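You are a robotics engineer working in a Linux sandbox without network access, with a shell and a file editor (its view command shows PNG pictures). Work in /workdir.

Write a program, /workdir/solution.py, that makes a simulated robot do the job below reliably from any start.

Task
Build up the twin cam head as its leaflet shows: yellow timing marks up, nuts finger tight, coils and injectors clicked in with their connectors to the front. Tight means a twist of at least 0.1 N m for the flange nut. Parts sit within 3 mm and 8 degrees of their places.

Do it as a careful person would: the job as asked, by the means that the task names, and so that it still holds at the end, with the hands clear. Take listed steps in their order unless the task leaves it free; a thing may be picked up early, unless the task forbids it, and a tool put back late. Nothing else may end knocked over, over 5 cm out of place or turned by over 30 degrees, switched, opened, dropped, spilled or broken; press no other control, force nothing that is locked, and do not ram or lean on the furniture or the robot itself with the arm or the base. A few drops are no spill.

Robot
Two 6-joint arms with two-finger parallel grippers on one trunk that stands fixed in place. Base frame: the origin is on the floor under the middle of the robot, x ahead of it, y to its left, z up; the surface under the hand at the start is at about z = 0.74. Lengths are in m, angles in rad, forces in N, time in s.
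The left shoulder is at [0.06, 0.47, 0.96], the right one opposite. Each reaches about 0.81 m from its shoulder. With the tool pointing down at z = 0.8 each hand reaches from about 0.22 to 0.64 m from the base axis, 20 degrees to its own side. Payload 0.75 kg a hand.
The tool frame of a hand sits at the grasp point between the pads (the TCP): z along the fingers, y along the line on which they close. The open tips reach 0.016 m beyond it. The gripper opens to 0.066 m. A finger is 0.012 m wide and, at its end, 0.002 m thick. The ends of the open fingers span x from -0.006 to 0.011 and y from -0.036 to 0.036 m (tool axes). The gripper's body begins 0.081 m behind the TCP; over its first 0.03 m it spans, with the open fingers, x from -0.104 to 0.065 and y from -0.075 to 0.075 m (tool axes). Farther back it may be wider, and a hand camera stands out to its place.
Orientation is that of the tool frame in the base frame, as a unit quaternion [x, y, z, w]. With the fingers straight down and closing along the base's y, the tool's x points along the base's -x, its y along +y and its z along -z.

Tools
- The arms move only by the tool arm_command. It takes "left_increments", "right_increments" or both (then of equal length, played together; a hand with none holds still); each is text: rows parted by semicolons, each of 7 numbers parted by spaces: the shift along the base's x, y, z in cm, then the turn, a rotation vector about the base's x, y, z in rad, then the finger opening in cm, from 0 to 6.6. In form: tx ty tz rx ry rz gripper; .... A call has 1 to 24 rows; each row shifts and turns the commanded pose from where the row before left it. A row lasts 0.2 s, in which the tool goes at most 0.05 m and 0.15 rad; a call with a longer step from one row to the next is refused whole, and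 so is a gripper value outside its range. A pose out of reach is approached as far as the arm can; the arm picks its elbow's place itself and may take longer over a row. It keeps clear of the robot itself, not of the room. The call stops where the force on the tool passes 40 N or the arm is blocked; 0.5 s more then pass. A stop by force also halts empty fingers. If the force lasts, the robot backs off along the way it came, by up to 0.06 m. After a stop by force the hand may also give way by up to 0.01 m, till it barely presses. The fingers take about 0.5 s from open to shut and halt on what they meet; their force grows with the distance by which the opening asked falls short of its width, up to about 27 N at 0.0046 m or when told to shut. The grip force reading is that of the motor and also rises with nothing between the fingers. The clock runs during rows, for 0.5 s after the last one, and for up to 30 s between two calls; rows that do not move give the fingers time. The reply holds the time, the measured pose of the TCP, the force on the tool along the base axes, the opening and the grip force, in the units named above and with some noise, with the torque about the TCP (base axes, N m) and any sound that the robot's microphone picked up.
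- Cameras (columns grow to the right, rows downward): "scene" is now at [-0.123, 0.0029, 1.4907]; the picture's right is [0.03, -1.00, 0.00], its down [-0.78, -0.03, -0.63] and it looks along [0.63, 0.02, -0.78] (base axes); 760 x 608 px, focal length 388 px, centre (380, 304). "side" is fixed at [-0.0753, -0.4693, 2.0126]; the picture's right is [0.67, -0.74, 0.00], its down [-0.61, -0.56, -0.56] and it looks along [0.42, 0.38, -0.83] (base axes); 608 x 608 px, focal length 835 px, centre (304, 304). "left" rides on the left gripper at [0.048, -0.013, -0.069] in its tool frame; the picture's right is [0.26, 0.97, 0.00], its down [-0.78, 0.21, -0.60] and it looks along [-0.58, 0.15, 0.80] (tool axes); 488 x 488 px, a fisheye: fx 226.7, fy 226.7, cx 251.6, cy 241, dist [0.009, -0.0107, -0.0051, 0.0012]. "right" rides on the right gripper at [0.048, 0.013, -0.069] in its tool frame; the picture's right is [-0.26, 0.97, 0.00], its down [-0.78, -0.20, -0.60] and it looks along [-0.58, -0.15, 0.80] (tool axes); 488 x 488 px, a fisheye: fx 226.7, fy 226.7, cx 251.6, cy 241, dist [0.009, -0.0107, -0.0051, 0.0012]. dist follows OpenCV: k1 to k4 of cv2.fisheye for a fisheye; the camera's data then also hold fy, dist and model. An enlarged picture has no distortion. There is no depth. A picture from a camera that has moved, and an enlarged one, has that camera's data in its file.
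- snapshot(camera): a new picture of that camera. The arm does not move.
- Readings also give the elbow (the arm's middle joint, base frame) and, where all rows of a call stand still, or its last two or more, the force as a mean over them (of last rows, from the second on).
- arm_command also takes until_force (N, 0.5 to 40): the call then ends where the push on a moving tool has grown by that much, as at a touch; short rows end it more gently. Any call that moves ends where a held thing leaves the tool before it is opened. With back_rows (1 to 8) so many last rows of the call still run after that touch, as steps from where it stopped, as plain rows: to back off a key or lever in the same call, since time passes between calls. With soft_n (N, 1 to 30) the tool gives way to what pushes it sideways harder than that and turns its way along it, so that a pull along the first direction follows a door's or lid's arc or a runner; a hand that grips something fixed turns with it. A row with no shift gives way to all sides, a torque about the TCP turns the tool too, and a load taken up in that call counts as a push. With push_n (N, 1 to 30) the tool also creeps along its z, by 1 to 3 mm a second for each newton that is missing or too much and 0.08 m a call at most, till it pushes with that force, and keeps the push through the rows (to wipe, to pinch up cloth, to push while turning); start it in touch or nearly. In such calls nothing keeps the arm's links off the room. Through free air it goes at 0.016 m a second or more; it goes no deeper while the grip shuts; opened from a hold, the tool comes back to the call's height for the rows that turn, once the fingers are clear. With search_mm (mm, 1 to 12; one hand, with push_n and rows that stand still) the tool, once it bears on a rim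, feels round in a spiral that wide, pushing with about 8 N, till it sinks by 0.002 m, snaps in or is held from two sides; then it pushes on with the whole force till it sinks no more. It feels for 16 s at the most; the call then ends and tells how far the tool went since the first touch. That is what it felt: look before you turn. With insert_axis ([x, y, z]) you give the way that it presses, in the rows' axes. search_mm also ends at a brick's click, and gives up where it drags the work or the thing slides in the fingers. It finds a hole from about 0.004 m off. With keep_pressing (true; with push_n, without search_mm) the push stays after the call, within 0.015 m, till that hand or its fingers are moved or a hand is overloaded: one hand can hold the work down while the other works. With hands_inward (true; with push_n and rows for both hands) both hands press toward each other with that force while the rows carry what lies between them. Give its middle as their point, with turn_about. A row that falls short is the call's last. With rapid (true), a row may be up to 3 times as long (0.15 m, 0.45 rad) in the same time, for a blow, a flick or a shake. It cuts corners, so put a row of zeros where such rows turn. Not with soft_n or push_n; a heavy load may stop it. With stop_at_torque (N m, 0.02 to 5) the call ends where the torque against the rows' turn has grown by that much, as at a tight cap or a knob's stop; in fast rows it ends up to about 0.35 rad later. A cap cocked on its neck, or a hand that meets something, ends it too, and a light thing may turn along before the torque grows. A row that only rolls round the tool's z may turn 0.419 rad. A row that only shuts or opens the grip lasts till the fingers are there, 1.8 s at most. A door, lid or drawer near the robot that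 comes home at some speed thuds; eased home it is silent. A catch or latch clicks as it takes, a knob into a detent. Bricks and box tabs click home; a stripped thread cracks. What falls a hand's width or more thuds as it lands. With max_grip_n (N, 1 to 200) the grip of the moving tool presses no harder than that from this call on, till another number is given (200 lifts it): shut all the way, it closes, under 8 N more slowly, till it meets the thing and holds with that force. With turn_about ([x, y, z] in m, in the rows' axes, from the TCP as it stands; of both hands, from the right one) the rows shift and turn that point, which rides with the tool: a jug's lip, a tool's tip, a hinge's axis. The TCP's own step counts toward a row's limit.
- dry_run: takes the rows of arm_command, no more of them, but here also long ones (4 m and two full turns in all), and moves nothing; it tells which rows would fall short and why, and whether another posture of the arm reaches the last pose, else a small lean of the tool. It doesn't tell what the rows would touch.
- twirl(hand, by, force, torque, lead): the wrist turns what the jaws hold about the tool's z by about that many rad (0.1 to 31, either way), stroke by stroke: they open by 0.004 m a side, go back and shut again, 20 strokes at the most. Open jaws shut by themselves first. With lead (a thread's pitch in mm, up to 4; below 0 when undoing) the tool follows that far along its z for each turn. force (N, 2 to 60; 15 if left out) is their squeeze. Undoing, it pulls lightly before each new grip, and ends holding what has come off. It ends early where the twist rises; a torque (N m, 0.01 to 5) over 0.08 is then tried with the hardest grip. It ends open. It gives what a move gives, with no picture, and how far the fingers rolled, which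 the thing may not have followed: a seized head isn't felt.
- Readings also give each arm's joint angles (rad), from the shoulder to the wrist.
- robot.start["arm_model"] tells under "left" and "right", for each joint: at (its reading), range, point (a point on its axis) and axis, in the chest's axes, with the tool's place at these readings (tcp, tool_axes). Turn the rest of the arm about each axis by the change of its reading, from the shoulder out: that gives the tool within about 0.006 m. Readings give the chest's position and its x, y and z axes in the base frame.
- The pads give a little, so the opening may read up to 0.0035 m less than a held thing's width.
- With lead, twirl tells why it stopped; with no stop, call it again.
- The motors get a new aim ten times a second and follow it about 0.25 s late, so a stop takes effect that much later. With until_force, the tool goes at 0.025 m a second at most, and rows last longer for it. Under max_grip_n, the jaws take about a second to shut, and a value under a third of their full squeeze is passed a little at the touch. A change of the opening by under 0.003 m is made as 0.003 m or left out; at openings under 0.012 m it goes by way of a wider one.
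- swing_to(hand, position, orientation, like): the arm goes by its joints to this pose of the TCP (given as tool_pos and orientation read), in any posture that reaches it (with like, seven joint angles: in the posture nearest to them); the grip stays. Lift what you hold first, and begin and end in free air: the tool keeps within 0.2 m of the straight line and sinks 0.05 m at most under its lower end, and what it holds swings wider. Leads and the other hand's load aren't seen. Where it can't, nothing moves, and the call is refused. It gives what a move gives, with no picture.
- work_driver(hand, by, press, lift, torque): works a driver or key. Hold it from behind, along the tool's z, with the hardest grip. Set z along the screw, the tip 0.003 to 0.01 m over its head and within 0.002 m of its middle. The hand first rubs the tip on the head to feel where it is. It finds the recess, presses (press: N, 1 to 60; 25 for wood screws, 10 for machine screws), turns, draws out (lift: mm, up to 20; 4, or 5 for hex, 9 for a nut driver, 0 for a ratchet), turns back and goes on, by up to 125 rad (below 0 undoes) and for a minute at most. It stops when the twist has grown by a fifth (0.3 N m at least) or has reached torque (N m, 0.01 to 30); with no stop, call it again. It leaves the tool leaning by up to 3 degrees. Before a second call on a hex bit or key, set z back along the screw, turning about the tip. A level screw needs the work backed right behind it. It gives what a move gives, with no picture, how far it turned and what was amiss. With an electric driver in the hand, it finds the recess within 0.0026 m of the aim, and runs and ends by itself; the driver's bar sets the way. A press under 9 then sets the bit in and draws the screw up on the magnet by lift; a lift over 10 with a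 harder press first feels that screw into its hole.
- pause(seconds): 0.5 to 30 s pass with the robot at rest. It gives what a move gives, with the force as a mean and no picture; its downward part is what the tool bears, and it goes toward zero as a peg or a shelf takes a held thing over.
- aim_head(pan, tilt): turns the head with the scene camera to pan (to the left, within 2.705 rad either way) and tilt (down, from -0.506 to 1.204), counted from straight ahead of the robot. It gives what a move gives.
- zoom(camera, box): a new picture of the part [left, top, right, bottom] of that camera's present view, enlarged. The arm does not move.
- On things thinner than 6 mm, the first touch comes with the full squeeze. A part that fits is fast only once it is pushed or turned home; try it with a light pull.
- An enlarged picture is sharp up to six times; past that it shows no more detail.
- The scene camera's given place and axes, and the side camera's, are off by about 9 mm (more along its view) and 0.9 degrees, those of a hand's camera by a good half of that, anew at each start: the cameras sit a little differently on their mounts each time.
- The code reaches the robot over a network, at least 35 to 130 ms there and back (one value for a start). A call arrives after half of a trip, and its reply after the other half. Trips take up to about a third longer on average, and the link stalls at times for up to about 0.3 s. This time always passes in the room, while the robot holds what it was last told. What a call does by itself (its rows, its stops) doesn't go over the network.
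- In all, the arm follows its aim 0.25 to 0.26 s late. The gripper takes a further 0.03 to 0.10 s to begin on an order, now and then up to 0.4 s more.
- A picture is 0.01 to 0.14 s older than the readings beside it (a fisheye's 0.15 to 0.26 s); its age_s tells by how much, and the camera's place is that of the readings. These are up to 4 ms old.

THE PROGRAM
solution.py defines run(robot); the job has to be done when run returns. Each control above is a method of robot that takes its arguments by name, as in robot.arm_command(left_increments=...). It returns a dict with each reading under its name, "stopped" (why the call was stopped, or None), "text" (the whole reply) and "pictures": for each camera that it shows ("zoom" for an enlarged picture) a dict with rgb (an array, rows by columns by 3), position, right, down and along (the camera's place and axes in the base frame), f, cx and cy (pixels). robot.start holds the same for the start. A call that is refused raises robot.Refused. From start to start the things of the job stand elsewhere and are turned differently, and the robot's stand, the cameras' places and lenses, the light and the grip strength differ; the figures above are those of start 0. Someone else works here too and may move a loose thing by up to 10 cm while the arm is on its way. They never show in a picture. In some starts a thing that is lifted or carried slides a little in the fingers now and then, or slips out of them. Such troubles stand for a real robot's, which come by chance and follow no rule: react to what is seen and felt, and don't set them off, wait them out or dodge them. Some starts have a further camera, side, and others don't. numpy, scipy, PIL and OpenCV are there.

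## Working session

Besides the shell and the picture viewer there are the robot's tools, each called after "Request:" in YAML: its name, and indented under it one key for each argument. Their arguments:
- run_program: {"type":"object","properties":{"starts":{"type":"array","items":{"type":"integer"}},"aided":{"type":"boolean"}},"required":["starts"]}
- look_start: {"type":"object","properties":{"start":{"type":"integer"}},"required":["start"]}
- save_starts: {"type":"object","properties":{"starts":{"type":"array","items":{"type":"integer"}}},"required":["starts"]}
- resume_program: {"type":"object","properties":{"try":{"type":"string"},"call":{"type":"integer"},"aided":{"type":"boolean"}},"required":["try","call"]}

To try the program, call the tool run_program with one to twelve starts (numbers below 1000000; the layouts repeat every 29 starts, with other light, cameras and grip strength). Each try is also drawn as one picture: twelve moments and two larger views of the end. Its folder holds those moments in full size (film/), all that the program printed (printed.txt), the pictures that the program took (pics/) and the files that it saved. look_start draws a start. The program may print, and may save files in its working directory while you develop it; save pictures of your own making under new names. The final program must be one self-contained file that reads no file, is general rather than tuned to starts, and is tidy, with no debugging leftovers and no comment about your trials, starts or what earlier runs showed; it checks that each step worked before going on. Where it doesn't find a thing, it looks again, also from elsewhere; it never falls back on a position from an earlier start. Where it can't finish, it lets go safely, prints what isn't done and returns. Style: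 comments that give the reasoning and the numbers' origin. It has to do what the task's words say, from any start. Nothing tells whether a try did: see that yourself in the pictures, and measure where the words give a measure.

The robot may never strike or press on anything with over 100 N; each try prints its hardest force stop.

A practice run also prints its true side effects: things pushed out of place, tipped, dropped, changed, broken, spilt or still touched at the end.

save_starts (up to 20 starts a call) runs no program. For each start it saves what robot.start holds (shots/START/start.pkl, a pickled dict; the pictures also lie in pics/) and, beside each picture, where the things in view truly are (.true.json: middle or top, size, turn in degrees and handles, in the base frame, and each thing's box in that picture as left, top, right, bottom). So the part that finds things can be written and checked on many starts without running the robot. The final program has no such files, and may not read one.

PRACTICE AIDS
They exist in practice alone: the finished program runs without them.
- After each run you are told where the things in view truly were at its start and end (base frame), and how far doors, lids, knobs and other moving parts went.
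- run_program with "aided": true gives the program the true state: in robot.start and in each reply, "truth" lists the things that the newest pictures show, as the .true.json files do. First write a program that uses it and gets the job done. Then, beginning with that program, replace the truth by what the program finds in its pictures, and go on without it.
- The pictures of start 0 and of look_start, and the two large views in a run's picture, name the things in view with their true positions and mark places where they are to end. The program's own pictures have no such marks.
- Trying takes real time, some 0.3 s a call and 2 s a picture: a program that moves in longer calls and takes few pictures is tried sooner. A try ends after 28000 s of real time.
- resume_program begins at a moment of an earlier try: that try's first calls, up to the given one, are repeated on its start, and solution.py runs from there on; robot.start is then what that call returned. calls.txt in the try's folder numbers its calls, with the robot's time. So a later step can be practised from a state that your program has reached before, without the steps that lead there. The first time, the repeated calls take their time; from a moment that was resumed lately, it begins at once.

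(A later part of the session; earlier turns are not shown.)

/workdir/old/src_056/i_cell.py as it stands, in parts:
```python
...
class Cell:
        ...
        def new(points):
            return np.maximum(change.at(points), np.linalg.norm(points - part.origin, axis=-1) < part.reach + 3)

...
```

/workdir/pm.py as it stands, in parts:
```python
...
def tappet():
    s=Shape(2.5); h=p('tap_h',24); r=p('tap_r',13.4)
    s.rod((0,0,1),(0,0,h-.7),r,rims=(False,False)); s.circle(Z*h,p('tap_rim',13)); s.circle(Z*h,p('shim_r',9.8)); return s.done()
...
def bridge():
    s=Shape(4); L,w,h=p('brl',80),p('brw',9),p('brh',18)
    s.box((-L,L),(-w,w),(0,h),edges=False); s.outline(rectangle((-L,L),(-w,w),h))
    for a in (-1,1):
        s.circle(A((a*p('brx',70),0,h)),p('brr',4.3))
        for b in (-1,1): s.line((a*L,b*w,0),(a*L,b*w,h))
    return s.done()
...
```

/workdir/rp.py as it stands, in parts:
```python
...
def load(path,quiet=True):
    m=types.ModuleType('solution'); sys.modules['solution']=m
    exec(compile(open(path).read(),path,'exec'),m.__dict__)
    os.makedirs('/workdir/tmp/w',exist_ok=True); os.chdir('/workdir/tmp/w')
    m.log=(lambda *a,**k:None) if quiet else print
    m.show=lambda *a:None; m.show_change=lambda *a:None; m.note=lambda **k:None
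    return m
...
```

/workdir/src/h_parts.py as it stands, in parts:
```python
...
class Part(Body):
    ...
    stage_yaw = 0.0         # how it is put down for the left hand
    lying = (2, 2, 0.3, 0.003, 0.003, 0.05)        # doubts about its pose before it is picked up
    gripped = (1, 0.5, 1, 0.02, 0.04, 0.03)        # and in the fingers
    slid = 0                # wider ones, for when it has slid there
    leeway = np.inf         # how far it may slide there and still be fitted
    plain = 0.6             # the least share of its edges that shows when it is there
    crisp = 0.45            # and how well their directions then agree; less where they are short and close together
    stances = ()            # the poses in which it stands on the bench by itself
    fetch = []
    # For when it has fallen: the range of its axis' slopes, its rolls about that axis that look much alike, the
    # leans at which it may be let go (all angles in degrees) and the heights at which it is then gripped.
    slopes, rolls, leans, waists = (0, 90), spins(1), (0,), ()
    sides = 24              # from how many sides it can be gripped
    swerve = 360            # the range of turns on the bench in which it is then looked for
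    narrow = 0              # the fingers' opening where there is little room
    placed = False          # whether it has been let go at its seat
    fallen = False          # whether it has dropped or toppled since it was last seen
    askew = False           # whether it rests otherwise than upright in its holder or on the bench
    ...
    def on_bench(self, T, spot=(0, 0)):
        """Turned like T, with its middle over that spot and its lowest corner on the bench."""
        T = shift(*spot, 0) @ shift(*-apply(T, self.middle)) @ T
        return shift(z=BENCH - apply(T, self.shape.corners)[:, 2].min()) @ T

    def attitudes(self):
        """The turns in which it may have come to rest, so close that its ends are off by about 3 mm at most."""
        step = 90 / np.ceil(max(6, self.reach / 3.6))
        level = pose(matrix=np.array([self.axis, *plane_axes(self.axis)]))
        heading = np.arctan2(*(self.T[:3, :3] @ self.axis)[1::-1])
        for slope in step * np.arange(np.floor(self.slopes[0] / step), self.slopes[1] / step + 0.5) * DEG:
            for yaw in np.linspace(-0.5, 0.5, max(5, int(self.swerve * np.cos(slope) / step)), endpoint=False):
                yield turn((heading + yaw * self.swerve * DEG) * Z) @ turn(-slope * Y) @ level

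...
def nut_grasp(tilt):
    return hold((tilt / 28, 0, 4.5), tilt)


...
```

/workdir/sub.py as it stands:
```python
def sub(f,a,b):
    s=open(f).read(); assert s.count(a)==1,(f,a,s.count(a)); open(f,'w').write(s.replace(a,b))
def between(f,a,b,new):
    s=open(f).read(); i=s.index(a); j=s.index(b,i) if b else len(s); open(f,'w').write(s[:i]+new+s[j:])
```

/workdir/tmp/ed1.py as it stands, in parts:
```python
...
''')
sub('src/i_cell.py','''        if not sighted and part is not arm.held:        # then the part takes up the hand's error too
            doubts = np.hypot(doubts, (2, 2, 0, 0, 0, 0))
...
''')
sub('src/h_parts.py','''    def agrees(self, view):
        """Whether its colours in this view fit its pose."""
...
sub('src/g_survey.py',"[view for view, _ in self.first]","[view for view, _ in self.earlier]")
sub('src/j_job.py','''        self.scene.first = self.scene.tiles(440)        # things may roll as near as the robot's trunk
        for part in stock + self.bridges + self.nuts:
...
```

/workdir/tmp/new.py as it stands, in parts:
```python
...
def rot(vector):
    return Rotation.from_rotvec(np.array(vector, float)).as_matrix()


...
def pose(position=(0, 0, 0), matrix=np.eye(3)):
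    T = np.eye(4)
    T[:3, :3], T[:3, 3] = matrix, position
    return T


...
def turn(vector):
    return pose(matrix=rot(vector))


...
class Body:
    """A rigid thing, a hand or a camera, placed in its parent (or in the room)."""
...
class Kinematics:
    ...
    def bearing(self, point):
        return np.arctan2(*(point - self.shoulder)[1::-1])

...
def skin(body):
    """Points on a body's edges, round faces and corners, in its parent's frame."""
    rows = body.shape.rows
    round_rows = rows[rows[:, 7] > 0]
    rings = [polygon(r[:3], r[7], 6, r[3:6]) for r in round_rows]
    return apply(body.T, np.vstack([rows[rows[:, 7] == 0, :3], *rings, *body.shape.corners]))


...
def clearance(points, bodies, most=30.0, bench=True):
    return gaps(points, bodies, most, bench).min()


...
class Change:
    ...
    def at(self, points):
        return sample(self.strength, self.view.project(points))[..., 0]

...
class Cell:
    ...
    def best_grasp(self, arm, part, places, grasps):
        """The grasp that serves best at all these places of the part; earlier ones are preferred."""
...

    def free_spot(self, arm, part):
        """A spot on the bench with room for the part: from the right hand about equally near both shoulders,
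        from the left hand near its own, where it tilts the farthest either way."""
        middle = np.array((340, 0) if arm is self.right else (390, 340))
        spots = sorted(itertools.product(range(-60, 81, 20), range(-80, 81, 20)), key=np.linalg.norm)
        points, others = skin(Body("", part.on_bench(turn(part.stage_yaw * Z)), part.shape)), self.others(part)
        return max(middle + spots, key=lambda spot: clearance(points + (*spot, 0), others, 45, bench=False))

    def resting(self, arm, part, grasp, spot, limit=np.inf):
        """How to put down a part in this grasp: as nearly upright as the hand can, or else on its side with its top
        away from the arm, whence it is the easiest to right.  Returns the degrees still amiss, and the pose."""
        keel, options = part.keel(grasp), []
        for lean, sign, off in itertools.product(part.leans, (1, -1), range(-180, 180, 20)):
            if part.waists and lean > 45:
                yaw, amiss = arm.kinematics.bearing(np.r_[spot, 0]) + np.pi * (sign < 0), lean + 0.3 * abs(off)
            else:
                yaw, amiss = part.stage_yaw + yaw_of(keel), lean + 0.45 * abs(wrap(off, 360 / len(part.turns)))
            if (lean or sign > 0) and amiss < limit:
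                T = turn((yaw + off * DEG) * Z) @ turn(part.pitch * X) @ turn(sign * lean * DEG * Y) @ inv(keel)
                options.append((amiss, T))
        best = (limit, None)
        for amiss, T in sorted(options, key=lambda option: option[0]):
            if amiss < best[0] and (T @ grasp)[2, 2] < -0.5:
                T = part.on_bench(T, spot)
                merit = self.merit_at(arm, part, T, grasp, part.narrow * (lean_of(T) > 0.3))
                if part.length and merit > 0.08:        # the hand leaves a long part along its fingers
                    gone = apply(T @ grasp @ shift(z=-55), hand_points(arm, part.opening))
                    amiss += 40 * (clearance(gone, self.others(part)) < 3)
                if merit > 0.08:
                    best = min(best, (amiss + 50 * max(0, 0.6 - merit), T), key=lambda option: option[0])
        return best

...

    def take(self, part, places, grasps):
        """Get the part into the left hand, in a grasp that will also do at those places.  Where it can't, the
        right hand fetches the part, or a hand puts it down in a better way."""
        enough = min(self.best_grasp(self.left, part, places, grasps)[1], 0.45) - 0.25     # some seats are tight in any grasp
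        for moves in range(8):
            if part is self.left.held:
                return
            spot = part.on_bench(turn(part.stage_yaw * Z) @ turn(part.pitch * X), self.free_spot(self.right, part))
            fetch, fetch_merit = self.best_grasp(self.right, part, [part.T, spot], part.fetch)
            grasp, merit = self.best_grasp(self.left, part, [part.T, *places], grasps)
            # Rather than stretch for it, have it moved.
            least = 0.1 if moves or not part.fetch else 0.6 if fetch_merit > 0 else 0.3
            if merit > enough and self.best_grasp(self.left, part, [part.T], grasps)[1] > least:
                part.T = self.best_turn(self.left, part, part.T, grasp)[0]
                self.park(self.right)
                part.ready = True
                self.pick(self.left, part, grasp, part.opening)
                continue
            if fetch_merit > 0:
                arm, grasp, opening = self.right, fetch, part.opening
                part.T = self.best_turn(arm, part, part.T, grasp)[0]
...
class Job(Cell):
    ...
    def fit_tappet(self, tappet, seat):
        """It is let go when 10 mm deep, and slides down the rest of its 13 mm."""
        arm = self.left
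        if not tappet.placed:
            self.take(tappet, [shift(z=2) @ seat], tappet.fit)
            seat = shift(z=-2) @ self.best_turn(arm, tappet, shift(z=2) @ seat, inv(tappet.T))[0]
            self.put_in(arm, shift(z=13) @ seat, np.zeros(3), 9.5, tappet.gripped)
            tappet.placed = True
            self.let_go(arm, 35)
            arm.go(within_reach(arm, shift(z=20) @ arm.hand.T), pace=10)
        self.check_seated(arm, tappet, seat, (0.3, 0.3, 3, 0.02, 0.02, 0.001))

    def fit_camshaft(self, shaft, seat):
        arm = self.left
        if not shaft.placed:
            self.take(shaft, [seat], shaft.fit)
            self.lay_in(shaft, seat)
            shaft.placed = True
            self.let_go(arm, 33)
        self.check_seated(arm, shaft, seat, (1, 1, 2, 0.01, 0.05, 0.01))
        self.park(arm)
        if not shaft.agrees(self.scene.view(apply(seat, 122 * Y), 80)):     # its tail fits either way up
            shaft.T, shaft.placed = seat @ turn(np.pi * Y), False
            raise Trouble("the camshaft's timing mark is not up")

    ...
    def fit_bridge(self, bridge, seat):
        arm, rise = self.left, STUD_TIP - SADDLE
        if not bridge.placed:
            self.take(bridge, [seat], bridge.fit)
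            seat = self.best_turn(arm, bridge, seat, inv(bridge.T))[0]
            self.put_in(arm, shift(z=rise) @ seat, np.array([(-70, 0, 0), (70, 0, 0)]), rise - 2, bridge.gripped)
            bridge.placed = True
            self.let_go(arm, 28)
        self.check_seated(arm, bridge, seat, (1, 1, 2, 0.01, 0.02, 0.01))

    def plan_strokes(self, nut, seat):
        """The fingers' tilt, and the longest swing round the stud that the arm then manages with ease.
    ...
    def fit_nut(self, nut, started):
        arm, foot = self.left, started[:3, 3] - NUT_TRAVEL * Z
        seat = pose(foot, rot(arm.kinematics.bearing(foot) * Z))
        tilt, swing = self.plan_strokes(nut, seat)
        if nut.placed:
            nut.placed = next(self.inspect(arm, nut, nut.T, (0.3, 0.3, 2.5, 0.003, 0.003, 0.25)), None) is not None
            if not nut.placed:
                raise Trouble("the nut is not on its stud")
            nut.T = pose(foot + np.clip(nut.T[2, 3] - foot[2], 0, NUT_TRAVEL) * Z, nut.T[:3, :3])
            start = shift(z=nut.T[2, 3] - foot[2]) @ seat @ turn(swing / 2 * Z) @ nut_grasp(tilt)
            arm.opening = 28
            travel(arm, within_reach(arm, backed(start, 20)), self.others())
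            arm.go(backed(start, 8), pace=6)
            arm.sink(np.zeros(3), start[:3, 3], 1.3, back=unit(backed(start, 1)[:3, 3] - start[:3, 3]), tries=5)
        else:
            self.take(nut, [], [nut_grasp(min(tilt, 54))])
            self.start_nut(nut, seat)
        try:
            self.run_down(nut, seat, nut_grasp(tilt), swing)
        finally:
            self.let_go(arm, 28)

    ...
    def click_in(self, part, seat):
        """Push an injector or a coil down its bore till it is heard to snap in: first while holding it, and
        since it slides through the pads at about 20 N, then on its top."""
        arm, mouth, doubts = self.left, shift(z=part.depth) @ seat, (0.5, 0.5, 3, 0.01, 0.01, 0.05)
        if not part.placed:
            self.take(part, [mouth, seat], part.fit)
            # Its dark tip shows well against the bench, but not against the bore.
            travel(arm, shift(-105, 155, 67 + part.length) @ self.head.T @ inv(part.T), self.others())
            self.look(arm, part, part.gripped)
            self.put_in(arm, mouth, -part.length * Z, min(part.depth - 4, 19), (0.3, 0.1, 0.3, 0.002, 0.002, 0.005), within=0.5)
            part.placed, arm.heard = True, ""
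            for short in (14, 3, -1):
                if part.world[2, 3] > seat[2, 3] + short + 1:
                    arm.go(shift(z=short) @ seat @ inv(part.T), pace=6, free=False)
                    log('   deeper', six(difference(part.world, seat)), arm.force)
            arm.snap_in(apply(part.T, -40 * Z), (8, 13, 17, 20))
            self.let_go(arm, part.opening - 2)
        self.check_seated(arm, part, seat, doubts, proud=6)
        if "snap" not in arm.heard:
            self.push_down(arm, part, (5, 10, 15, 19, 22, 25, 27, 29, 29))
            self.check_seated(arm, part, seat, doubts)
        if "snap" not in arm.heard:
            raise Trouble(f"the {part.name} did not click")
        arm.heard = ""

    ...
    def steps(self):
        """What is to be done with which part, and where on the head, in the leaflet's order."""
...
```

Request:
run_program:
  starts: [74,78,79,80,81,82,84,85,86]

```text
start 74: the program ran to its end; ended at 5399 s after 3736 calls; force stops 0; side effects: none; picture: runs/080_start74/film.png
truly, at the start (base frame, m): bucket tappet middle [0.525, 0.325, 0.755], turned -90.0 degrees; bucket tappet middle [0.525, 0.377, 0.755], turned -90.0 degrees; bucket tappet middle [0.525, 0.429, 0.755], turned -90.0 degrees; bucket tappet middle [0.525, 0.481, 0.755], turned -90.0 degrees; bucket tappet middle [0.581, 0.325, 0.755], turned -90.0 degrees; bucket tappet middle [0.581, 0.377, 0.755], turned -90.0 degrees; bucket tappet middle [0.581, 0.429, 0.755], turned -90.0 degrees; bucket tappet middle [0.581, 0.481, 0.755], turned -90.0 degrees; blue banded camshaft middle [0.619, -0.18, 0.773], turned -90.0 degrees; red banded camshaft middle [0.683, -0.18, 0.773], turned -90.0 degrees; bearing bridge middle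 [0.463, -0.081, 0.749], turned 1.0 degrees; bearing bridge middle [0.421, -0.073, 0.749], turned 2.0 degrees; flange nut middle [0.47, -0.26, 0.746], turned -61.0 degrees; flange nut middle [0.545, -0.331, 0.746], turned -72.0 degrees; flange nut middle [0.565, -0.265, 0.746], turned -104.0 degrees; flange nut middle [0.474, -0.31, 0.746], turned -111.0 degrees
truly, at the end (base frame, m): bucket tappet middle [0.55, 0.063, 0.823], turned -90.0 degrees; bucket tappet middle [0.55, 0.099, 0.823], turned -167.0 degrees; bucket tappet middle [0.55, 0.151, 0.823], turned -120.0 degrees; bucket tappet middle [0.55, 0.187, 0.823], turned -167.0 degrees; bucket tappet middle [0.64, 0.063, 0.823], turned -90.0 degrees; bucket tappet middle [0.64, 0.099, 0.823], turned 180.0 degrees; bucket tappet middle [0.64, 0.151, 0.823], turned -149.0 degrees; bucket tappet middle [0.64, 0.187, 0.823], turned -90.0 degrees; blue banded camshaft middle [0.55, 0.13, 0.85], turned -90.0 degrees; red banded camshaft middle [0.64, 0.13, 0.85], turned -90.0 degrees; bearing bridge middle [0.437, -0.069, 0.749], turned 19.0 degrees; bearing bridge middle [0.291, 0.013, 0.749], turned 60.0 degrees; flange nut middle [0.47, -0.26, 0.746], turned -61.0 degrees; flange nut middle [0.545, -0.331, 0.746], turned -72.0 degrees; flange nut middle [0.565, -0.265, 0.746], turned -104.0 degrees; flange nut middle [0.474, -0.31, 0.746], turned -111.0 degrees
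FAILED 10 the bridge could not be fitted
NOT DONE [10]

start 78: the program ran to its end; ended at 2730 s after 1489 calls; force stops 0; side effects: none; picture: runs/080_start78/film.png
truly, at the start (base frame, m): bucket tappet middle [0.525, 0.325, 0.755], turned -90.0 degrees; bucket tappet middle [0.525, 0.377, 0.755], turned -90.0 degrees; bucket tappet middle [0.525, 0.429, 0.755], turned -90.0 degrees; bucket tappet middle [0.525, 0.481, 0.755], turned -90.0 degrees; bucket tappet middle [0.581, 0.325, 0.755], turned -90.0 degrees; bucket tappet middle [0.581, 0.377, 0.755], turned -93.0 degrees; bucket tappet middle [0.581, 0.429, 0.755], turned -90.0 degrees; bucket tappet middle [0.581, 0.481, 0.755], turned -90.0 degrees; blue banded camshaft middle [0.619, -0.18, 0.773], turned -90.0 degrees; red banded camshaft middle [0.683, -0.18, 0.773], turned -90.0 degrees; bearing bridge middle [0.548, -0.145, 0.749], turned 1.0 degrees; bearing bridge middle [0.427, -0.029, 0.749], turned 8.0 degrees; flange nut middle [0.431, -0.262, 0.746], turned -77.0 degrees; flange nut middle [0.475, -0.26, 0.746], turned -90.0 degrees; flange nut middle [0.493, -0.224, 0.746], turned -85.0 degrees; flange nut middle [0.383, -0.174, 0.746], turned -72.0 degrees
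truly, at the end (base frame, m): bucket tappet middle [0.55, 0.063, 0.823], turned -90.0 degrees; bucket tappet middle [0.55, 0.099, 0.823], turned 180.0 degrees; bucket tappet middle [0.55, 0.151, 0.823], turned -120.0 degrees; bucket tappet middle [0.55, 0.187, 0.823], turned -165.0 degrees; bucket tappet middle [0.64, 0.063, 0.823], turned -89.0 degrees; bucket tappet middle [0.64, 0.099, 0.823], turned 177.0 degrees; bucket tappet middle [0.64, 0.151, 0.823], turned -75.0 degrees; bucket tappet middle [0.64, 0.187, 0.823], turned -90.0 degrees; blue banded camshaft middle [0.55, 0.131, 0.85], turned -90.0 degrees; red banded camshaft middle [0.64, 0.13, 0.85], turned -90.0 degrees; bearing bridge middle [0.596, 0.22, 0.859], turned 90.0 degrees; bearing bridge middle [0.595, 0.03, 0.859], turned 90.0 degrees; flange nut middle [0.525, 0.03, 0.875], turned -27.0 degrees; flange nut middle [0.665, 0.22, 0.875], turned 3.0 degrees; flange nut middle [0.525, 0.22, 0.875], turned 48.0 degrees; flange nut middle [0.665, 0.03, 0.875], turned 108.0 degrees
ALL DONE []

start 79: the program ran to its end; ended at 2452 s after 1360 calls; force stops 0; side effects: none; picture: runs/080_start79/film.png
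truly, at the start (base frame, m): bucket tappet middle [0.525, 0.325, 0.755], turned -90.0 degrees; bucket tappet middle [0.525, 0.377, 0.755], turned -90.0 degrees; bucket tappet middle [0.525, 0.429, 0.755], turned -90.0 degrees; bucket tappet middle [0.525, 0.481, 0.755], turned -90.0 degrees; bucket tappet middle [0.581, 0.325, 0.755], turned -90.0 degrees; bucket tappet middle [0.581, 0.377, 0.755], turned -90.0 degrees; bucket tappet middle [0.581, 0.429, 0.755], turned -90.0 degrees; bucket tappet middle [0.581, 0.481, 0.755], turned -90.0 degrees; blue banded camshaft middle [0.619, -0.18, 0.773], turned -90.0 degrees; red banded camshaft middle [0.683, -0.18, 0.773], turned -90.0 degrees; bearing bridge middle [0.461, -0.144, 0.749], turned 1.0 degrees; bearing bridge middle [0.512, -0.145, 0.749], turned -3.0 degrees; flange nut middle [0.557, -0.157, 0.746], turned -71.0 degrees; flange nut middle [0.553, -0.334, 0.746], turned -80.0 degrees; flange nut middle [0.542, -0.27, 0.746], turned -94.0 degrees; flange nut middle [0.46, -0.328, 0.746], turned -56.0 degrees
truly, at the end (base frame, m): bucket tappet middle [0.55, 0.063, 0.823], turned -90.0 degrees; bucket tappet middle [0.55, 0.099, 0.823], turned -165.0 degrees; bucket tappet middle [0.55, 0.151, 0.823], turned -120.0 degrees; bucket tappet middle [0.55, 0.187, 0.823], turned -165.0 degrees; bucket tappet middle [0.64, 0.063, 0.823], turned -90.0 degrees; bucket tappet middle [0.64, 0.099, 0.823], turned -180.0 degrees; bucket tappet middle [0.64, 0.151, 0.823], turned -147.0 degrees; bucket tappet middle [0.64, 0.187, 0.823], turned -121.0 degrees; blue banded camshaft middle [0.55, 0.13, 0.85], turned -90.0 degrees; red banded camshaft middle [0.64, 0.131, 0.85], turned -90.0 degrees; bearing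 bridge middle [0.596, 0.03, 0.859], turned 90.0 degrees; bearing bridge middle [0.595, 0.22, 0.859], turned 90.0 degrees; flange nut middle [0.525, 0.22, 0.875], turned 48.0 degrees; flange nut middle [0.665, 0.22, 0.875], turned 114.0 degrees; flange nut middle [0.525, 0.03, 0.875], turned 93.0 degrees; flange nut middle [0.665, 0.03, 0.875], turned 107.0 degrees
ALL DONE []

start 80: the program ran to its end; ended at 2701 s after 1486 calls; force stops 0; side effects: none; picture: runs/080_start80/film.png
truly, at the start (base frame, m): bucket tappet middle [0.525, 0.325, 0.755], turned -90.0 degrees; bucket tappet middle [0.525, 0.377, 0.755], turned -90.0 degrees; bucket tappet middle [0.525, 0.429, 0.755], turned -90.0 degrees; bucket tappet middle [0.525, 0.481, 0.755], turned -90.0 degrees; bucket tappet middle [0.581, 0.325, 0.755], turned -90.0 degrees; bucket tappet middle [0.581, 0.377, 0.755], turned -90.0 degrees; bucket tappet middle [0.581, 0.429, 0.755], turned -90.0 degrees; bucket tappet middle [0.581, 0.481, 0.755], turned -90.0 degrees; blue banded camshaft middle [0.619, -0.18, 0.773], turned -90.0 degrees; red banded camshaft middle [0.683, -0.18, 0.773], turned -90.0 degrees; bearing bridge middle [0.469, -0.133, 0.749], turned -3.0 degrees; bearing bridge middle [0.38, -0.051, 0.749], turned 29.0 degrees; flange nut middle [0.514, -0.173, 0.746], turned -67.0 degrees; flange nut middle [0.47, -0.335, 0.746], turned -55.0 degrees; flange nut middle [0.528, -0.244, 0.746], turned -85.0 degrees; flange nut middle [0.6, -0.338, 0.746], turned -79.0 degrees
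truly, at the end (base frame, m): bucket tappet middle [0.55, 0.063, 0.823], turned -89.0 degrees; bucket tappet middle [0.55, 0.099, 0.823], turned -164.0 degrees; bucket tappet middle [0.55, 0.151, 0.823], turned -121.0 degrees; bucket tappet middle [0.55, 0.187, 0.823], turned -166.0 degrees; bucket tappet middle [0.64, 0.063, 0.823], turned -91.0 degrees; bucket tappet middle [0.64, 0.099, 0.823], turned -177.0 degrees; bucket tappet middle [0.64, 0.151, 0.823], turned -75.0 degrees; bucket tappet middle [0.64, 0.187, 0.823], turned -89.0 degrees; blue banded camshaft middle [0.55, 0.131, 0.85], turned -90.0 degrees; red banded camshaft middle [0.64, 0.131, 0.85], turned -90.0 degrees; bearing bridge middle [0.595, 0.22, 0.859], turned 90.0 degrees; bearing bridge middle [0.596, 0.03, 0.859], turned 90.0 degrees; flange nut middle [0.525, 0.03, 0.875], turned -30.0 degrees; flange nut middle [0.665, 0.03, 0.875], turned 107.0 degrees; flange nut middle [0.665, 0.22, 0.875], turned 122.0 degrees; flange nut middle [0.525, 0.22, 0.875], turned 48.0 degrees
ALL DONE []

start 81: the program ran to its end; ended at 2453 s after 1344 calls; force stops 0; side effects: none; picture: runs/080_start81/film.png
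truly, at the start (base frame, m): bucket tappet middle [0.525, 0.325, 0.755], turned -90.0 degrees; bucket tappet middle [0.525, 0.377, 0.755], turned -90.0 degrees; bucket tappet middle [0.525, 0.429, 0.755], turned -90.0 degrees; bucket tappet middle [0.525, 0.481, 0.755], turned -90.0 degrees; bucket tappet middle [0.581, 0.325, 0.755], turned -90.0 degrees; bucket tappet middle [0.581, 0.377, 0.755], turned -90.0 degrees; bucket tappet middle [0.581, 0.429, 0.755], turned -90.0 degrees; bucket tappet middle [0.581, 0.481, 0.755], turned -90.0 degrees; blue banded camshaft middle [0.619, -0.18, 0.773], turned -90.0 degrees; red banded camshaft middle [0.683, -0.18, 0.773], turned -90.0 degrees; bearing bridge middle [0.544, -0.117, 0.749], turned 1.0 degrees; bearing bridge middle [0.437, -0.143, 0.749], turned -30.0 degrees; flange nut middle [0.45, -0.258, 0.746], turned -96.0 degrees; flange nut middle [0.509, -0.34, 0.746], turned -62.0 degrees; flange nut middle [0.538, -0.245, 0.746], turned -81.0 degrees; flange nut middle [0.429, -0.299, 0.746], turned -112.0 degrees
truly, at the end (base frame, m): bucket tappet middle [0.55, 0.063, 0.823], turned -89.0 degrees; bucket tappet middle [0.55, 0.099, 0.823], turned -165.0 degrees; bucket tappet middle [0.55, 0.151, 0.823], turned -120.0 degrees; bucket tappet middle [0.55, 0.187, 0.823], turned -165.0 degrees; bucket tappet middle [0.64, 0.063, 0.823], turned -90.0 degrees; bucket tappet middle [0.64, 0.099, 0.823], turned -104.0 degrees; bucket tappet middle [0.64, 0.151, 0.823], turned -150.0 degrees; bucket tappet middle [0.64, 0.187, 0.823], turned -105.0 degrees; blue banded camshaft middle [0.55, 0.131, 0.85], turned -90.0 degrees; red banded camshaft middle [0.64, 0.13, 0.85], turned -90.0 degrees; bearing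 bridge middle [0.595, 0.22, 0.859], turned 90.0 degrees; bearing bridge middle [0.596, 0.03, 0.859], turned 90.0 degrees; flange nut middle [0.525, 0.03, 0.875], turned -85.0 degrees; flange nut middle [0.665, 0.22, 0.875], turned 122.0 degrees; flange nut middle [0.525, 0.22, 0.875], turned 49.0 degrees; flange nut middle [0.665, 0.03, 0.875], turned 51.0 degrees
ALL DONE []

start 82: the program ran to its end; ended at 2766 s after 1403 calls; force stops 0; side effects: none; picture: runs/080_start82/film.png
truly, at the start (base frame, m): bucket tappet middle [0.525, 0.325, 0.755], turned -90.0 degrees; bucket tappet middle [0.525, 0.377, 0.755], turned -90.0 degrees; bucket tappet middle [0.525, 0.429, 0.755], turned -90.0 degrees; bucket tappet middle [0.525, 0.481, 0.755], turned -90.0 degrees; bucket tappet middle [0.581, 0.325, 0.755], turned -90.0 degrees; bucket tappet middle [0.581, 0.377, 0.755], turned -90.0 degrees; bucket tappet middle [0.581, 0.429, 0.755], turned -90.0 degrees; bucket tappet middle [0.581, 0.481, 0.755], turned -90.0 degrees; blue banded camshaft middle [0.619, -0.18, 0.773], turned -90.0 degrees; red banded camshaft middle [0.683, -0.18, 0.773], turned -90.0 degrees; bearing bridge middle [0.557, -0.145, 0.749], turned 1.0 degrees; bearing bridge middle [0.39, -0.044, 0.749], turned 15.0 degrees; flange nut middle [0.502, -0.195, 0.746], turned -87.0 degrees; flange nut middle [0.599, -0.346, 0.746], turned -119.0 degrees; flange nut middle [0.467, -0.256, 0.746], turned -106.0 degrees; flange nut middle [0.444, -0.331, 0.746], turned -72.0 degrees
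truly, at the end (base frame, m): bucket tappet middle [0.55, 0.063, 0.823], turned -165.0 degrees; bucket tappet middle [0.55, 0.099, 0.823], turned -90.0 degrees; bucket tappet middle [0.55, 0.151, 0.823], turned -119.0 degrees; bucket tappet middle [0.55, 0.187, 0.823], turned -180.0 degrees; bucket tappet middle [0.64, 0.063, 0.823], turned -90.0 degrees; bucket tappet middle [0.64, 0.099, 0.823], turned -106.0 degrees; bucket tappet middle [0.64, 0.151, 0.823], turned -149.0 degrees; bucket tappet middle [0.64, 0.187, 0.823], turned -105.0 degrees; blue banded camshaft middle [0.55, 0.13, 0.85], turned -90.0 degrees; red banded camshaft middle [0.64, 0.13, 0.85], turned -90.0 degrees; bearing bridge middle [0.595, 0.22, 0.859], turned 90.0 degrees; bearing bridge middle [0.596, 0.03, 0.859], turned 90.0 degrees; flange nut middle [0.665, 0.22, 0.875], turned 123.0 degrees; flange nut middle [0.525, 0.22, 0.875], turned -11.0 degrees; flange nut middle [0.525, 0.03, 0.875], turned 33.0 degrees; flange nut middle [0.665, 0.03, 0.875], turned 109.0 degrees
ALL DONE []

start 84: the program ran to its end; ended at 2842 s after 1563 calls; force stops 0; side effects: none; picture: runs/080_start84/film.png
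truly, at the start (base frame, m): bucket tappet middle [0.525, 0.325, 0.755], turned -90.0 degrees; bucket tappet middle [0.525, 0.377, 0.755], turned -90.0 degrees; bucket tappet middle [0.525, 0.429, 0.755], turned -90.0 degrees; bucket tappet middle [0.525, 0.481, 0.755], turned -90.0 degrees; bucket tappet middle [0.581, 0.325, 0.755], turned -90.0 degrees; bucket tappet middle [0.581, 0.377, 0.755], turned -90.0 degrees; bucket tappet middle [0.581, 0.429, 0.755], turned -90.0 degrees; bucket tappet middle [0.581, 0.481, 0.755], turned -90.0 degrees; blue banded camshaft middle [0.619, -0.18, 0.773], turned -90.0 degrees; red banded camshaft middle [0.683, -0.18, 0.773], turned -90.0 degrees; bearing bridge middle [0.558, -0.133, 0.749], turned 4.0 degrees; bearing bridge middle [0.395, 0.003, 0.749], turned -22.0 degrees; flange nut middle [0.456, -0.133, 0.746], turned -119.0 degrees; flange nut middle [0.498, -0.196, 0.746], turned -66.0 degrees; flange nut middle [0.468, -0.285, 0.746], turned -98.0 degrees; flange nut middle [0.56, -0.319, 0.746], turned -102.0 degrees
truly, at the end (base frame, m): bucket tappet middle [0.55, 0.063, 0.823], turned -105.0 degrees; bucket tappet middle [0.55, 0.099, 0.823], turned -153.0 degrees; bucket tappet middle [0.55, 0.151, 0.823], turned -119.0 degrees; bucket tappet middle [0.55, 0.187, 0.823], turned -165.0 degrees; bucket tappet middle [0.64, 0.063, 0.823], turned -73.0 degrees; bucket tappet middle [0.64, 0.1, 0.823], turned 179.0 degrees; bucket tappet middle [0.64, 0.151, 0.823], turned -147.0 degrees; bucket tappet middle [0.64, 0.187, 0.823], turned -131.0 degrees; blue banded camshaft middle [0.55, 0.13, 0.85], turned -90.0 degrees; red banded camshaft middle [0.64, 0.131, 0.85], turned -90.0 degrees; bearing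 bridge middle [0.595, 0.22, 0.859], turned 90.0 degrees; bearing bridge middle [0.595, 0.03, 0.859], turned 90.0 degrees; flange nut middle [0.665, 0.03, 0.875], turned 48.0 degrees; flange nut middle [0.665, 0.22, 0.875], turned 4.0 degrees; flange nut middle [0.525, 0.03, 0.875], turned -88.0 degrees; flange nut middle [0.525, 0.22, 0.875], turned 48.0 degrees
ALL DONE []

start 85: the program ran to its end; ended at 2661 s after 1404 calls; force stops 0; side effects: none; picture: runs/080_start85/film.png
truly, at the start (base frame, m): bucket tappet middle [0.525, 0.325, 0.755], turned -90.0 degrees; bucket tappet middle [0.525, 0.377, 0.755], turned -90.0 degrees; bucket tappet middle [0.525, 0.429, 0.755], turned -90.0 degrees; bucket tappet middle [0.525, 0.481, 0.755], turned -90.0 degrees; bucket tappet middle [0.581, 0.325, 0.755], turned -90.0 degrees; bucket tappet middle [0.581, 0.377, 0.755], turned -90.0 degrees; bucket tappet middle [0.581, 0.429, 0.755], turned -90.0 degrees; bucket tappet middle [0.581, 0.481, 0.755], turned -90.0 degrees; blue banded camshaft middle [0.619, -0.18, 0.773], turned -90.0 degrees; red banded camshaft middle [0.683, -0.18, 0.773], turned -90.0 degrees; bearing bridge middle [0.552, -0.126, 0.749], turned 1.0 degrees; bearing bridge middle [0.456, -0.1, 0.749], turned 5.0 degrees; flange nut middle [0.457, -0.265, 0.746], turned -98.0 degrees; flange nut middle [0.509, -0.202, 0.746], turned -77.0 degrees; flange nut middle [0.512, -0.152, 0.746], turned -115.0 degrees; flange nut middle [0.538, -0.315, 0.746], turned -95.0 degrees
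truly, at the end (base frame, m): bucket tappet middle [0.55, 0.063, 0.823], turned -91.0 degrees; bucket tappet middle [0.55, 0.099, 0.823], turned -165.0 degrees; bucket tappet middle [0.55, 0.151, 0.823], turned -101.0 degrees; bucket tappet middle [0.55, 0.187, 0.823], turned -178.0 degrees; bucket tappet middle [0.64, 0.063, 0.823], turned -90.0 degrees; bucket tappet middle [0.64, 0.099, 0.823], turned -105.0 degrees; bucket tappet middle [0.64, 0.151, 0.823], turned -147.0 degrees; bucket tappet middle [0.64, 0.187, 0.823], turned -104.0 degrees; blue banded camshaft middle [0.55, 0.13, 0.85], turned -90.0 degrees; red banded camshaft middle [0.64, 0.131, 0.85], turned -90.0 degrees; bearing bridge middle [0.596, 0.22, 0.859], turned 90.0 degrees; bearing bridge middle [0.596, 0.03, 0.859], turned 90.0 degrees; flange nut middle [0.665, 0.03, 0.875], turned 52.0 degrees; flange nut middle [0.525, 0.03, 0.875], turned -23.0 degrees; flange nut middle [0.665, 0.22, 0.875], turned -2.0 degrees; flange nut middle [0.525, 0.22, 0.875], turned 53.0 degrees
ALL DONE []

start 86: the program ran to its end; ended at 2600 s after 1482 calls; force stops 0; side effects: none; picture: runs/080_start86/film.png
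truly, at the start (base frame, m): bucket tappet middle [0.525, 0.325, 0.755], turned -90.0 degrees; bucket tappet middle [0.525, 0.377, 0.755], turned -90.0 degrees; bucket tappet middle [0.525, 0.429, 0.755], turned -90.0 degrees; bucket tappet middle [0.525, 0.481, 0.755], turned -90.0 degrees; bucket tappet middle [0.581, 0.325, 0.755], turned -90.0 degrees; bucket tappet middle [0.581, 0.377, 0.755], turned -90.0 degrees; bucket tappet middle [0.581, 0.429, 0.755], turned -90.0 degrees; bucket tappet middle [0.581, 0.481, 0.755], turned -90.0 degrees; blue banded camshaft middle [0.619, -0.18, 0.773], turned -90.0 degrees; red banded camshaft middle [0.683, -0.18, 0.773], turned -90.0 degrees; bearing bridge middle [0.551, -0.109, 0.749], turned 6.0 degrees; bearing bridge middle [0.477, -0.05, 0.749], turned -6.0 degrees; flange nut middle [0.446, -0.18, 0.746], turned -68.0 degrees; flange nut middle [0.562, -0.233, 0.746], turned -72.0 degrees; flange nut middle [0.545, -0.296, 0.746], turned -63.0 degrees; flange nut middle [0.383, -0.221, 0.746], turned -104.0 degrees
truly, at the end (base frame, m): bucket tappet middle [0.55, 0.063, 0.823], turned -165.0 degrees; bucket tappet middle [0.55, 0.099, 0.823], turned -90.0 degrees; bucket tappet middle [0.55, 0.151, 0.823], turned -120.0 degrees; bucket tappet middle [0.55, 0.187, 0.823], turned -166.0 degrees; bucket tappet middle [0.64, 0.063, 0.823], turned -90.0 degrees; bucket tappet middle [0.64, 0.099, 0.823], turned -105.0 degrees; bucket tappet middle [0.64, 0.151, 0.823], turned -150.0 degrees; bucket tappet middle [0.64, 0.187, 0.823], turned -105.0 degrees; blue banded camshaft middle [0.55, 0.131, 0.85], turned -90.0 degrees; red banded camshaft middle [0.64, 0.131, 0.85], turned -90.0 degrees; bearing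 bridge middle [0.596, 0.22, 0.859], turned 90.0 degrees; bearing bridge middle [0.596, 0.03, 0.859], turned 90.0 degrees; flange nut middle [0.525, 0.03, 0.875], turned 92.0 degrees; flange nut middle [0.525, 0.22, 0.875], turned 48.0 degrees; flange nut middle [0.665, 0.22, 0.875], turned 121.0 degrees; flange nut middle [0.665, 0.03, 0.875], turned 48.0 degrees
ALL DONE []
```

```bash
cd /workdir; grep -h "TROUBLE\|LOST" runs/080_start74/log.txt | cut -c1-90 | uniq -c; awk '/checkpoint s09/{f=1} f' runs/080_start74/log.txt | grep -v "guess\|sighted\|seam\|lower" | cut -c1-170 | head -60
```

```text
      4 TROUBLE no hand can get at the bridge 
      1    LOST bridge [281.76   2.67 764.92  -0.18  -0.06 149.88] stopped in row 7 (right hand): 
      1 TROUBLE the bridge slipped out of the fingers 
      9 TROUBLE no hand can get at the bridge 
== checkpoint s09 call 470
===== fit_bridge [  0. -95. 110.] attempt 0 t 799.6 call 470
   changed bridge [401.83 -82.81 749.05] 0.83
  [v046]  spot bridge 0.94 [-0.02  0.    0.01 -0.02 -0.01 -0.02]
   changed bridge [427.4  -78.34 749.03] 0.99
  [v047]  spot bridge 0.87 [-0.02 -0.    0.   -0.02  0.02 -0.01]
 grasp bridge left merit 0.66 tool [ 0.72  0.   -0.69] [-7.22  0.   10.88]
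 grasp bridge right merit -0.28 tool [ 0.  0. -1.] [20.  0.  6.]
 grasp bridge left merit -0.77 tool [ 0.64  0.   -0.77] [ 3.06  0.   10.57]
 righting bridge right -4 30 15 merit 0.57 tool [ 0. -0. -1.] closing [-0.98 -0.21  0.  ] at [68. -0.  7.] lean 0
  [v048]  look bridge marks 0.8 part 0.96 0.98 [ 1.34 -1.16  0.16  0.1   0.08  0.1 ] hand [ 0.16  0.4  -0.1  -0.16 -0.01 -0.08]
  at [-0.53  0.55  0.41 -0.96  0.69  0.94]
  grip 17.3 [-0.99  0.12  0.44 -1.09  0.83  0.89] 29.6
  lifted [-1.11 -0.68 25.51 -1.51  1.1   0.75] [ 0.7  0.1 -5.5] t 821.9 call 489
 put down bridge 0 [280.   0. 740.] lean 0 tool [ 0.   -0.02 -1.  ]
  [v049]  look bridge marks None part 0.91 0.91 [-0.    0.24 -0.    0.37  0.45  0.15] hand [0. 0. 0. 0. 0. 0.]
   changed bridge [280.18   1.64 749.  ] 0.89
  [v050]  spot bridge 0.89 [ 0.14  1.43 -0.03 -0.02 -0.04  0.23]
   changed bridge [427.38 -78.34 749.03] 0.95
  [v051]  spot bridge 0.91 [ 0.    0.02  0.   -0.01  0.   -0.02]
 grasp bridge right merit 0.85 tool [ 0.  0. -1.] [0. 0. 6.]
 grasp bridge left merit -0.25 tool [ 0.56  0.   -0.83] [-6.68  0.   10.24]
  [v052]  look bridge marks None part 0.95 0.95 [-0.89  1.27 -0.14 -0.12 -0.05 -0.06] hand [0. 0. 0. 0. 0. 0.]
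  at [-0.39 -0.37  0.15 -0.62  0.24  0.15]
  grip 17.8 [-0.69 -0.97  0.15 -0.79  0.3   0.27] 28.7
  lifted [-1.19 -2.8  23.71 -1.53  0.49  0.44] [-0.3  0.7 -5.1] t 865.2 call 518
 put down bridge 0 [280.   0. 740.] lean 0 tool [-0.01 -0.01 -1.  ]
  [v053]  look bridge marks None part 0.91 0.91 [ 0.06 -0.98  0.18 -2.01 -0.95  0.3 ] hand [0. 0. 0. 0. 0. 0.]
   changed bridge [278.67   0.74 749.  ] 0.89
  [v054]  spot bridge 0.88 [-0.28  1.19 -0.04 -0.01 -0.01  0.16]
   changed bridge [427.39 -78.32 749.03] 0.95
  [v055]  spot bridge 0.90 [-0.    0.   -0.   -0.01  0.   -0.01]
 grasp bridge right merit 0.85 tool [ 0.  0. -1.] [0. 0. 6.]
 grasp bridge left merit -0.32 tool [ 0.56  0.   -0.83] [-6.68  0.   10.24]
  [v056]  look bridge marks None part 0.94 0.94 [-0.75  1.4  -0.13 -0.14 -0.06 -0.14] hand [0. 0. 0. 0. 0. 0.]
  at [ 0.13  0.09  0.52 -1.11  0.32  0.15]
  grip 17.8 [ 0.23  0.42  0.53 -1.03  0.29  0.15] 28.9
  lifted [ 0.18  0.01 23.7  -1.28  0.4   0.19] [-0.1  0.  -5.2] t 905.4 call 547
 put down bridge 0 [280.   0. 740.] lean 0 tool [-0.01 -0.02 -1.  ]
  [v057]  look bridge marks None part 0.91 0.91 [-0.1  -0.96  0.09 -1.77 -0.85  0.13] hand [0. 0. 0. 0. 0. 0.]
   changed bridge [281.21   1.22 749.  ] 0.87
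  [v058]  spot bridge 0.91 [-0.    1.59 -0.03 -0.01 -0.03 -0.24]
   changed bridge [427.39 -78.32 749.03] 0.95
  [v059]  spot bridge 0.92 [ 0.   -0.   -0.   -0.01  0.   -0.  ]
 grasp bridge right merit 0.85 tool [ 0.  0. -1.] [0. 0. 6.]
 grasp bridge left merit -0.20 tool [ 0.56  0.   -0.83] [-6.68  0.   10.24]
  [v060]  look bridge marks None part 0.93 0.93 [-0.47  1.43  0.03 -0.13 -0.08 -0.04] hand [0. 0. 0. 0. 0. 0.]
  at [ 0.21  0.24  0.43 -0.52  0.33  0.02]
  grip 17.8 [ 0.2   0.17  0.43 -0.53  0.32 -0.03] 28.6
  lifted [ 0.87  1.5  25.82 -0.25  0.17  0.04] [ 1.7  2.5 -5.8] t 944.6 call 575
 put down bridge 0 [280.   0. 740.] lean 0 tool [-0.01 -0.01 -1.  ]
  [v061]  look bridge marks None part 0.88 0.88 [-0.33 -1.1  -0.32 -2.28 -0.54  0.02] hand [0. 0. 0. 0. 0. 0.]
   changed bridge [281.15   2.99 749.  ] 0.84
  [v062]  spot bridge 0.89 [ 0.13  1.94 -0.04 -0.01 -0.01 -0.56]
   changed bridge [427.39 -78.32 749.03] 0.95
  [v063]  spot bridge 0.92 [ 0.  0. -0. -0.  0. -0.]
 grasp bridge right merit 0.85 tool [ 0.  0. -1.] [0. 0. 6.]
 grasp bridge left merit -0.19 tool [ 0.56  0.   -0.83] [-6.68  0.   10.24]
  [v064]  look bridge marks None part 0.94 0.94 [-0.65  1.44  0.08 -0.14 -0.07 -0.1 ] hand [0. 0. 0. 0. 0. 0.]
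  at [-0.42 -0.35  0.21 -0.68  0.28  0.09]
```

```bash
cd /workdir && for s in 78 79 80 81 82 84 85 86; do echo == $s; grep -h "TROUBLE\|STOPPED" runs/080_start$s/log.txt | cut -c1-100; done; ls runs/080_start78/*end* ; ls runs/080_start74/*.pkl | head -20 | xargs -n1 basename | tr '\n' ' '
```

```text
== 78
TROUBLE the nut is not where it was 
TROUBLE the fingers do not get to the nut 
TROUBLE the fingers do not get to the nut 
== 79
== 80
TROUBLE the fingers do not get to the nut 
== 81
== 82
== 84
TROUBLE the camshaft slipped out of the fingers 
TROUBLE the nut is not where it was 
TROUBLE the nut has slid in the fingers 
TROUBLE the coil slipped out of the fingers 
== 85
TROUBLE the tappet slipped out of the fingers 
TROUBLE the coil slipped out of the fingers 
== 86
TROUBLE the nut is not where it was 
runs/080_start78/v147_end.jpg
ck_cal.pkl ck_case1202.pkl ck_case1449.pkl ck_case1508.pkl ck_case1757.pkl ck_case2007.pkl ck_case2255.pkl ck_case2503.pkl ck_case2752.pkl ck_case2996.pkl ck_case3243.pkl ck_case338.pkl ck_case3495.pkl ck_case425.pkl ck_case711.pkl ck_case954.pkl ck_s00.pkl ck_s01.pkl ck_s02.pkl ck_s03.pkl 
```

```bash
cd /workdir && python3 - <<'E'
from sub import *
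f='src/i_cell.py'
between(f,'    def free_spot(','    def resting(','''    def free_spot(self, arm, part):
        """The roomiest spot for the part on the bench.  From the right hand it is about equally near both shoulders,
        and both hands must be able to have it there; from the left hand it is near its own, where it tilts the farthest."""
        middle = np.array((340, 0) if arm is self.right else (390, 340))
        spots = middle + sorted(itertools.product(range(-60, 81, 20), range(-80, 81, 20)), key=np.linalg.norm)
        points, others, best = skin(Body("", part.staged(), part.shape)), self.others(part), (-np.inf, middle)
        rooms = [clearance(points + (*spot, 0), others, 45, bench=False) for spot in spots]
        for room, spot in sorted(zip(rooms, spots), key=lambda option: -option[0]):
            merit = min(room / 50, 0.3)
            for hand, grasps in ((self.left, part.fit), (self.right, part.fetch)):
                if arm is self.right and part.fetch and merit > best[0]:
                    merit = min(merit, self.best_grasp(hand, part, [part.staged(spot)], grasps)[1])
            best = max(best, (merit, spot), key=lambda option: option[0])
        return best[1]

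''')
sub(f,"def take(self, part, places, grasps):","def take(self, part, places):")
sub(f,"self.best_grasp(self.left, part, places, grasps)[1], 0.45)","self.best_grasp(self.left, part, places, part.fit)[1], 0.45)")
sub(f,"spot = part.on_bench(turn(part.stage_yaw * Z) @ turn(part.pitch * X), self.free_spot(self.right, part))","spot = part.staged(self.free_spot(self.right, part))")
sub(f,"[part.T, *places], grasps)","[part.T, *places], part.fit)")
sub(f,"part, [part.T], grasps)[1] > least","part, [part.T], part.fit)[1] > least")
f='src/h_parts.py'
sub(f,'''    def attitudes(self):''','''    def staged(self, spot=(0, 0)):
        """Its pose when it is left at that spot for the left hand."""
        return self.on_bench(turn(self.stage_yaw * Z) @ turn(self.pitch * X), spot)

    def attitudes(self):''')
sub(f,"    fetch = []\n","    fetch, fit = [], []\n")
f='src/j_job.py'
sub(f,", tappet.fit)",")"); sub(f,", shaft.fit)",")"); sub(f,", bridge.fit)",")"); sub(f,"[mouth, seat], part.fit)","[mouth, seat])")
sub(f,"            self.take(nut, [], [nut_grasp(min(tilt, 54))])\n","            nut.fit = [nut_grasp(min(tilt, 54))]\n            self.take(nut, [])\n")
E
cat src/[a-y]_*.py exp/base.py exp/full.py logwrap.py > tmp/new.py; grep -n "\.take(" src/*.py
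cat > tmp/d7.py <<'E'
import sys,os; sys.path.insert(0,'/workdir')
from st import *
from rp import at
m=load('/workdir/tmp/new.py'); import itertools
for s in sys.argv[1:]:
    out=[]
    for k in (8,9,10,11,12,14):
        try: c=at(m,'080_start'+s,'s%02d'%(k-1))
        except FileNotFoundError: continue
        step,part,seat=c.steps()[k]
        if k>=12:
            foot=seat[:3,3]-m.NUT_TRAVEL*m.Z; part.fit=[m.nut_grasp(min(54,c.plan_strokes(part,m.pose(foot,m.rot(c.left.kinematics.bearing(foot)*m.Z)))[0]))]
        spots=np.array((340,0))+sorted(itertools.product(range(-60, 81, 20), range(-80, 81, 20)), key=np.linalg.norm)
        pts=m.skin(m.Body("", part.on_bench(m.turn(part.stage_yaw * m.Z)), part.shape)); room=lambda spot:m.clearance(pts+(*spot,0),c.others(part),45,bench=False)
        old=max(spots,key=room); t=time.time(); new=c.free_spot(c.right,part); t=time.time()-t
        f=lambda p:'%d,%d r%d L%.2f R%.2f'%(*p,room(p),c.best_grasp(c.left,part,[part.staged(p)],part.fit)[1],c.best_grasp(c.right,part,[part.staged(p)],part.fetch)[1])
        out.append('%d: %s'%(k,f(old))+(' => %s %.0fs'%(f(new),t) if np.any(old!=new) or t>2 else ''))
    print(s,' | '.join(out),flush=True)
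E
(OMP_NUM_THREADS=1 python3 tmp/d7.py 74 78 79 80 > tmp/o1.txt 2>&1 &  OMP_NUM_THREADS=1 python3 tmp/d7.py 82 84 85 86 > tmp/o2.txt 2>&1; wait); cat tmp/o1.txt tmp/o2.txt
```

```text
src/j_job.py:94:            self.take(tappet, [shift(z=2) @ seat])
src/j_job.py:105:            self.take(shaft, [seat])
src/j_job.py:141:            self.take(bridge, [seat])
src/j_job.py:183:            self.take(nut, [])
src/j_job.py:267:            self.take(part, [mouth, seat])
74 8: 320,0 r45 L0.58 R0.34 | 9: 300,0 r45 L-0.05 R-0.31 => 320,-80 r37 L0.58 R0.34 1s | 10: 280,0 r45 L0.94 R0.85
78 8: 320,0 r45 L0.58 R0.34 | 9: 320,0 r45 L0.58 R0.34 | 10: 340,0 r45 L0.95 R0.84 | 11: 340,0 r45 L0.95 R0.84 | 12: 340,0 r45 L0.61 R0.95 | 14: 340,0 r45 L0.68 R0.95
79 8: 340,0 r45 L0.93 R0.85 | 9: 340,0 r45 L0.93 R0.85 | 10: 340,0 r45 L0.95 R0.84 | 11: 340,0 r45 L0.95 R0.84 | 12: 340,0 r45 L0.70 R0.95 | 14: 340,0 r45 L0.74 R0.95
80 8: 280,20 r31 L-0.75 R-1.00 => 420,80 r21 L0.91 R0.81 1s | 9: 280,20 r31 L-0.75 R-1.00 => 420,80 r21 L0.91 R0.81 1s | 10: 340,0 r45 L0.95 R0.84 | 11: 340,0 r45 L0.95 R0.84 | 12: 340,0 r45 L0.62 R0.95 | 14: 340,0 r45 L0.69 R0.95
82 8: 280,0 r45 L-0.74 R-1.00 => 320,-40 r27 L0.58 R0.34 1s | 9: 280,0 r45 L-0.74 R-1.00 => 320,-40 r27 L0.58 R0.34 1s | 10: 340,0 r45 L0.95 R0.84 | 11: 340,0 r45 L0.95 R0.84 | 12: 340,0 r45 L0.70 R0.95 | 14: 340,0 r45 L0.82 R0.95
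84 8: 280,0 r45 L-0.74 R-1.00 => 320,80 r40 L0.57 R0.35 1s | 9: 280,0 r45 L-0.74 R-1.00 => 320,80 r40 L0.57 R0.35 1s | 10: 340,0 r45 L0.95 R0.84 | 11: 340,0 r45 L0.95 R0.84 | 12: 340,0 r45 L0.57 R0.95 | 14: 340,0 r45 L0.75 R0.95
85 8: 340,0 r45 L0.93 R0.85 | 9: 340,0 r45 L0.93 R0.85 | 10: 340,0 r45 L0.95 R0.84 | 11: 340,0 r45 L0.95 R0.84 | 12: 340,0 r45 L0.58 R0.95 | 14: 340,0 r45 L0.79 R0.95
86 8: 340,0 r45 L0.93 R0.85 | 9: 340,0 r45 L0.93 R0.85 | 10: 340,0 r45 L0.95 R0.84 | 11: 340,0 r45 L0.95 R0.84 | 12: 340,0 r45 L0.57 R0.95 | 14: 340,0 r45 L0.82 R0.95
```

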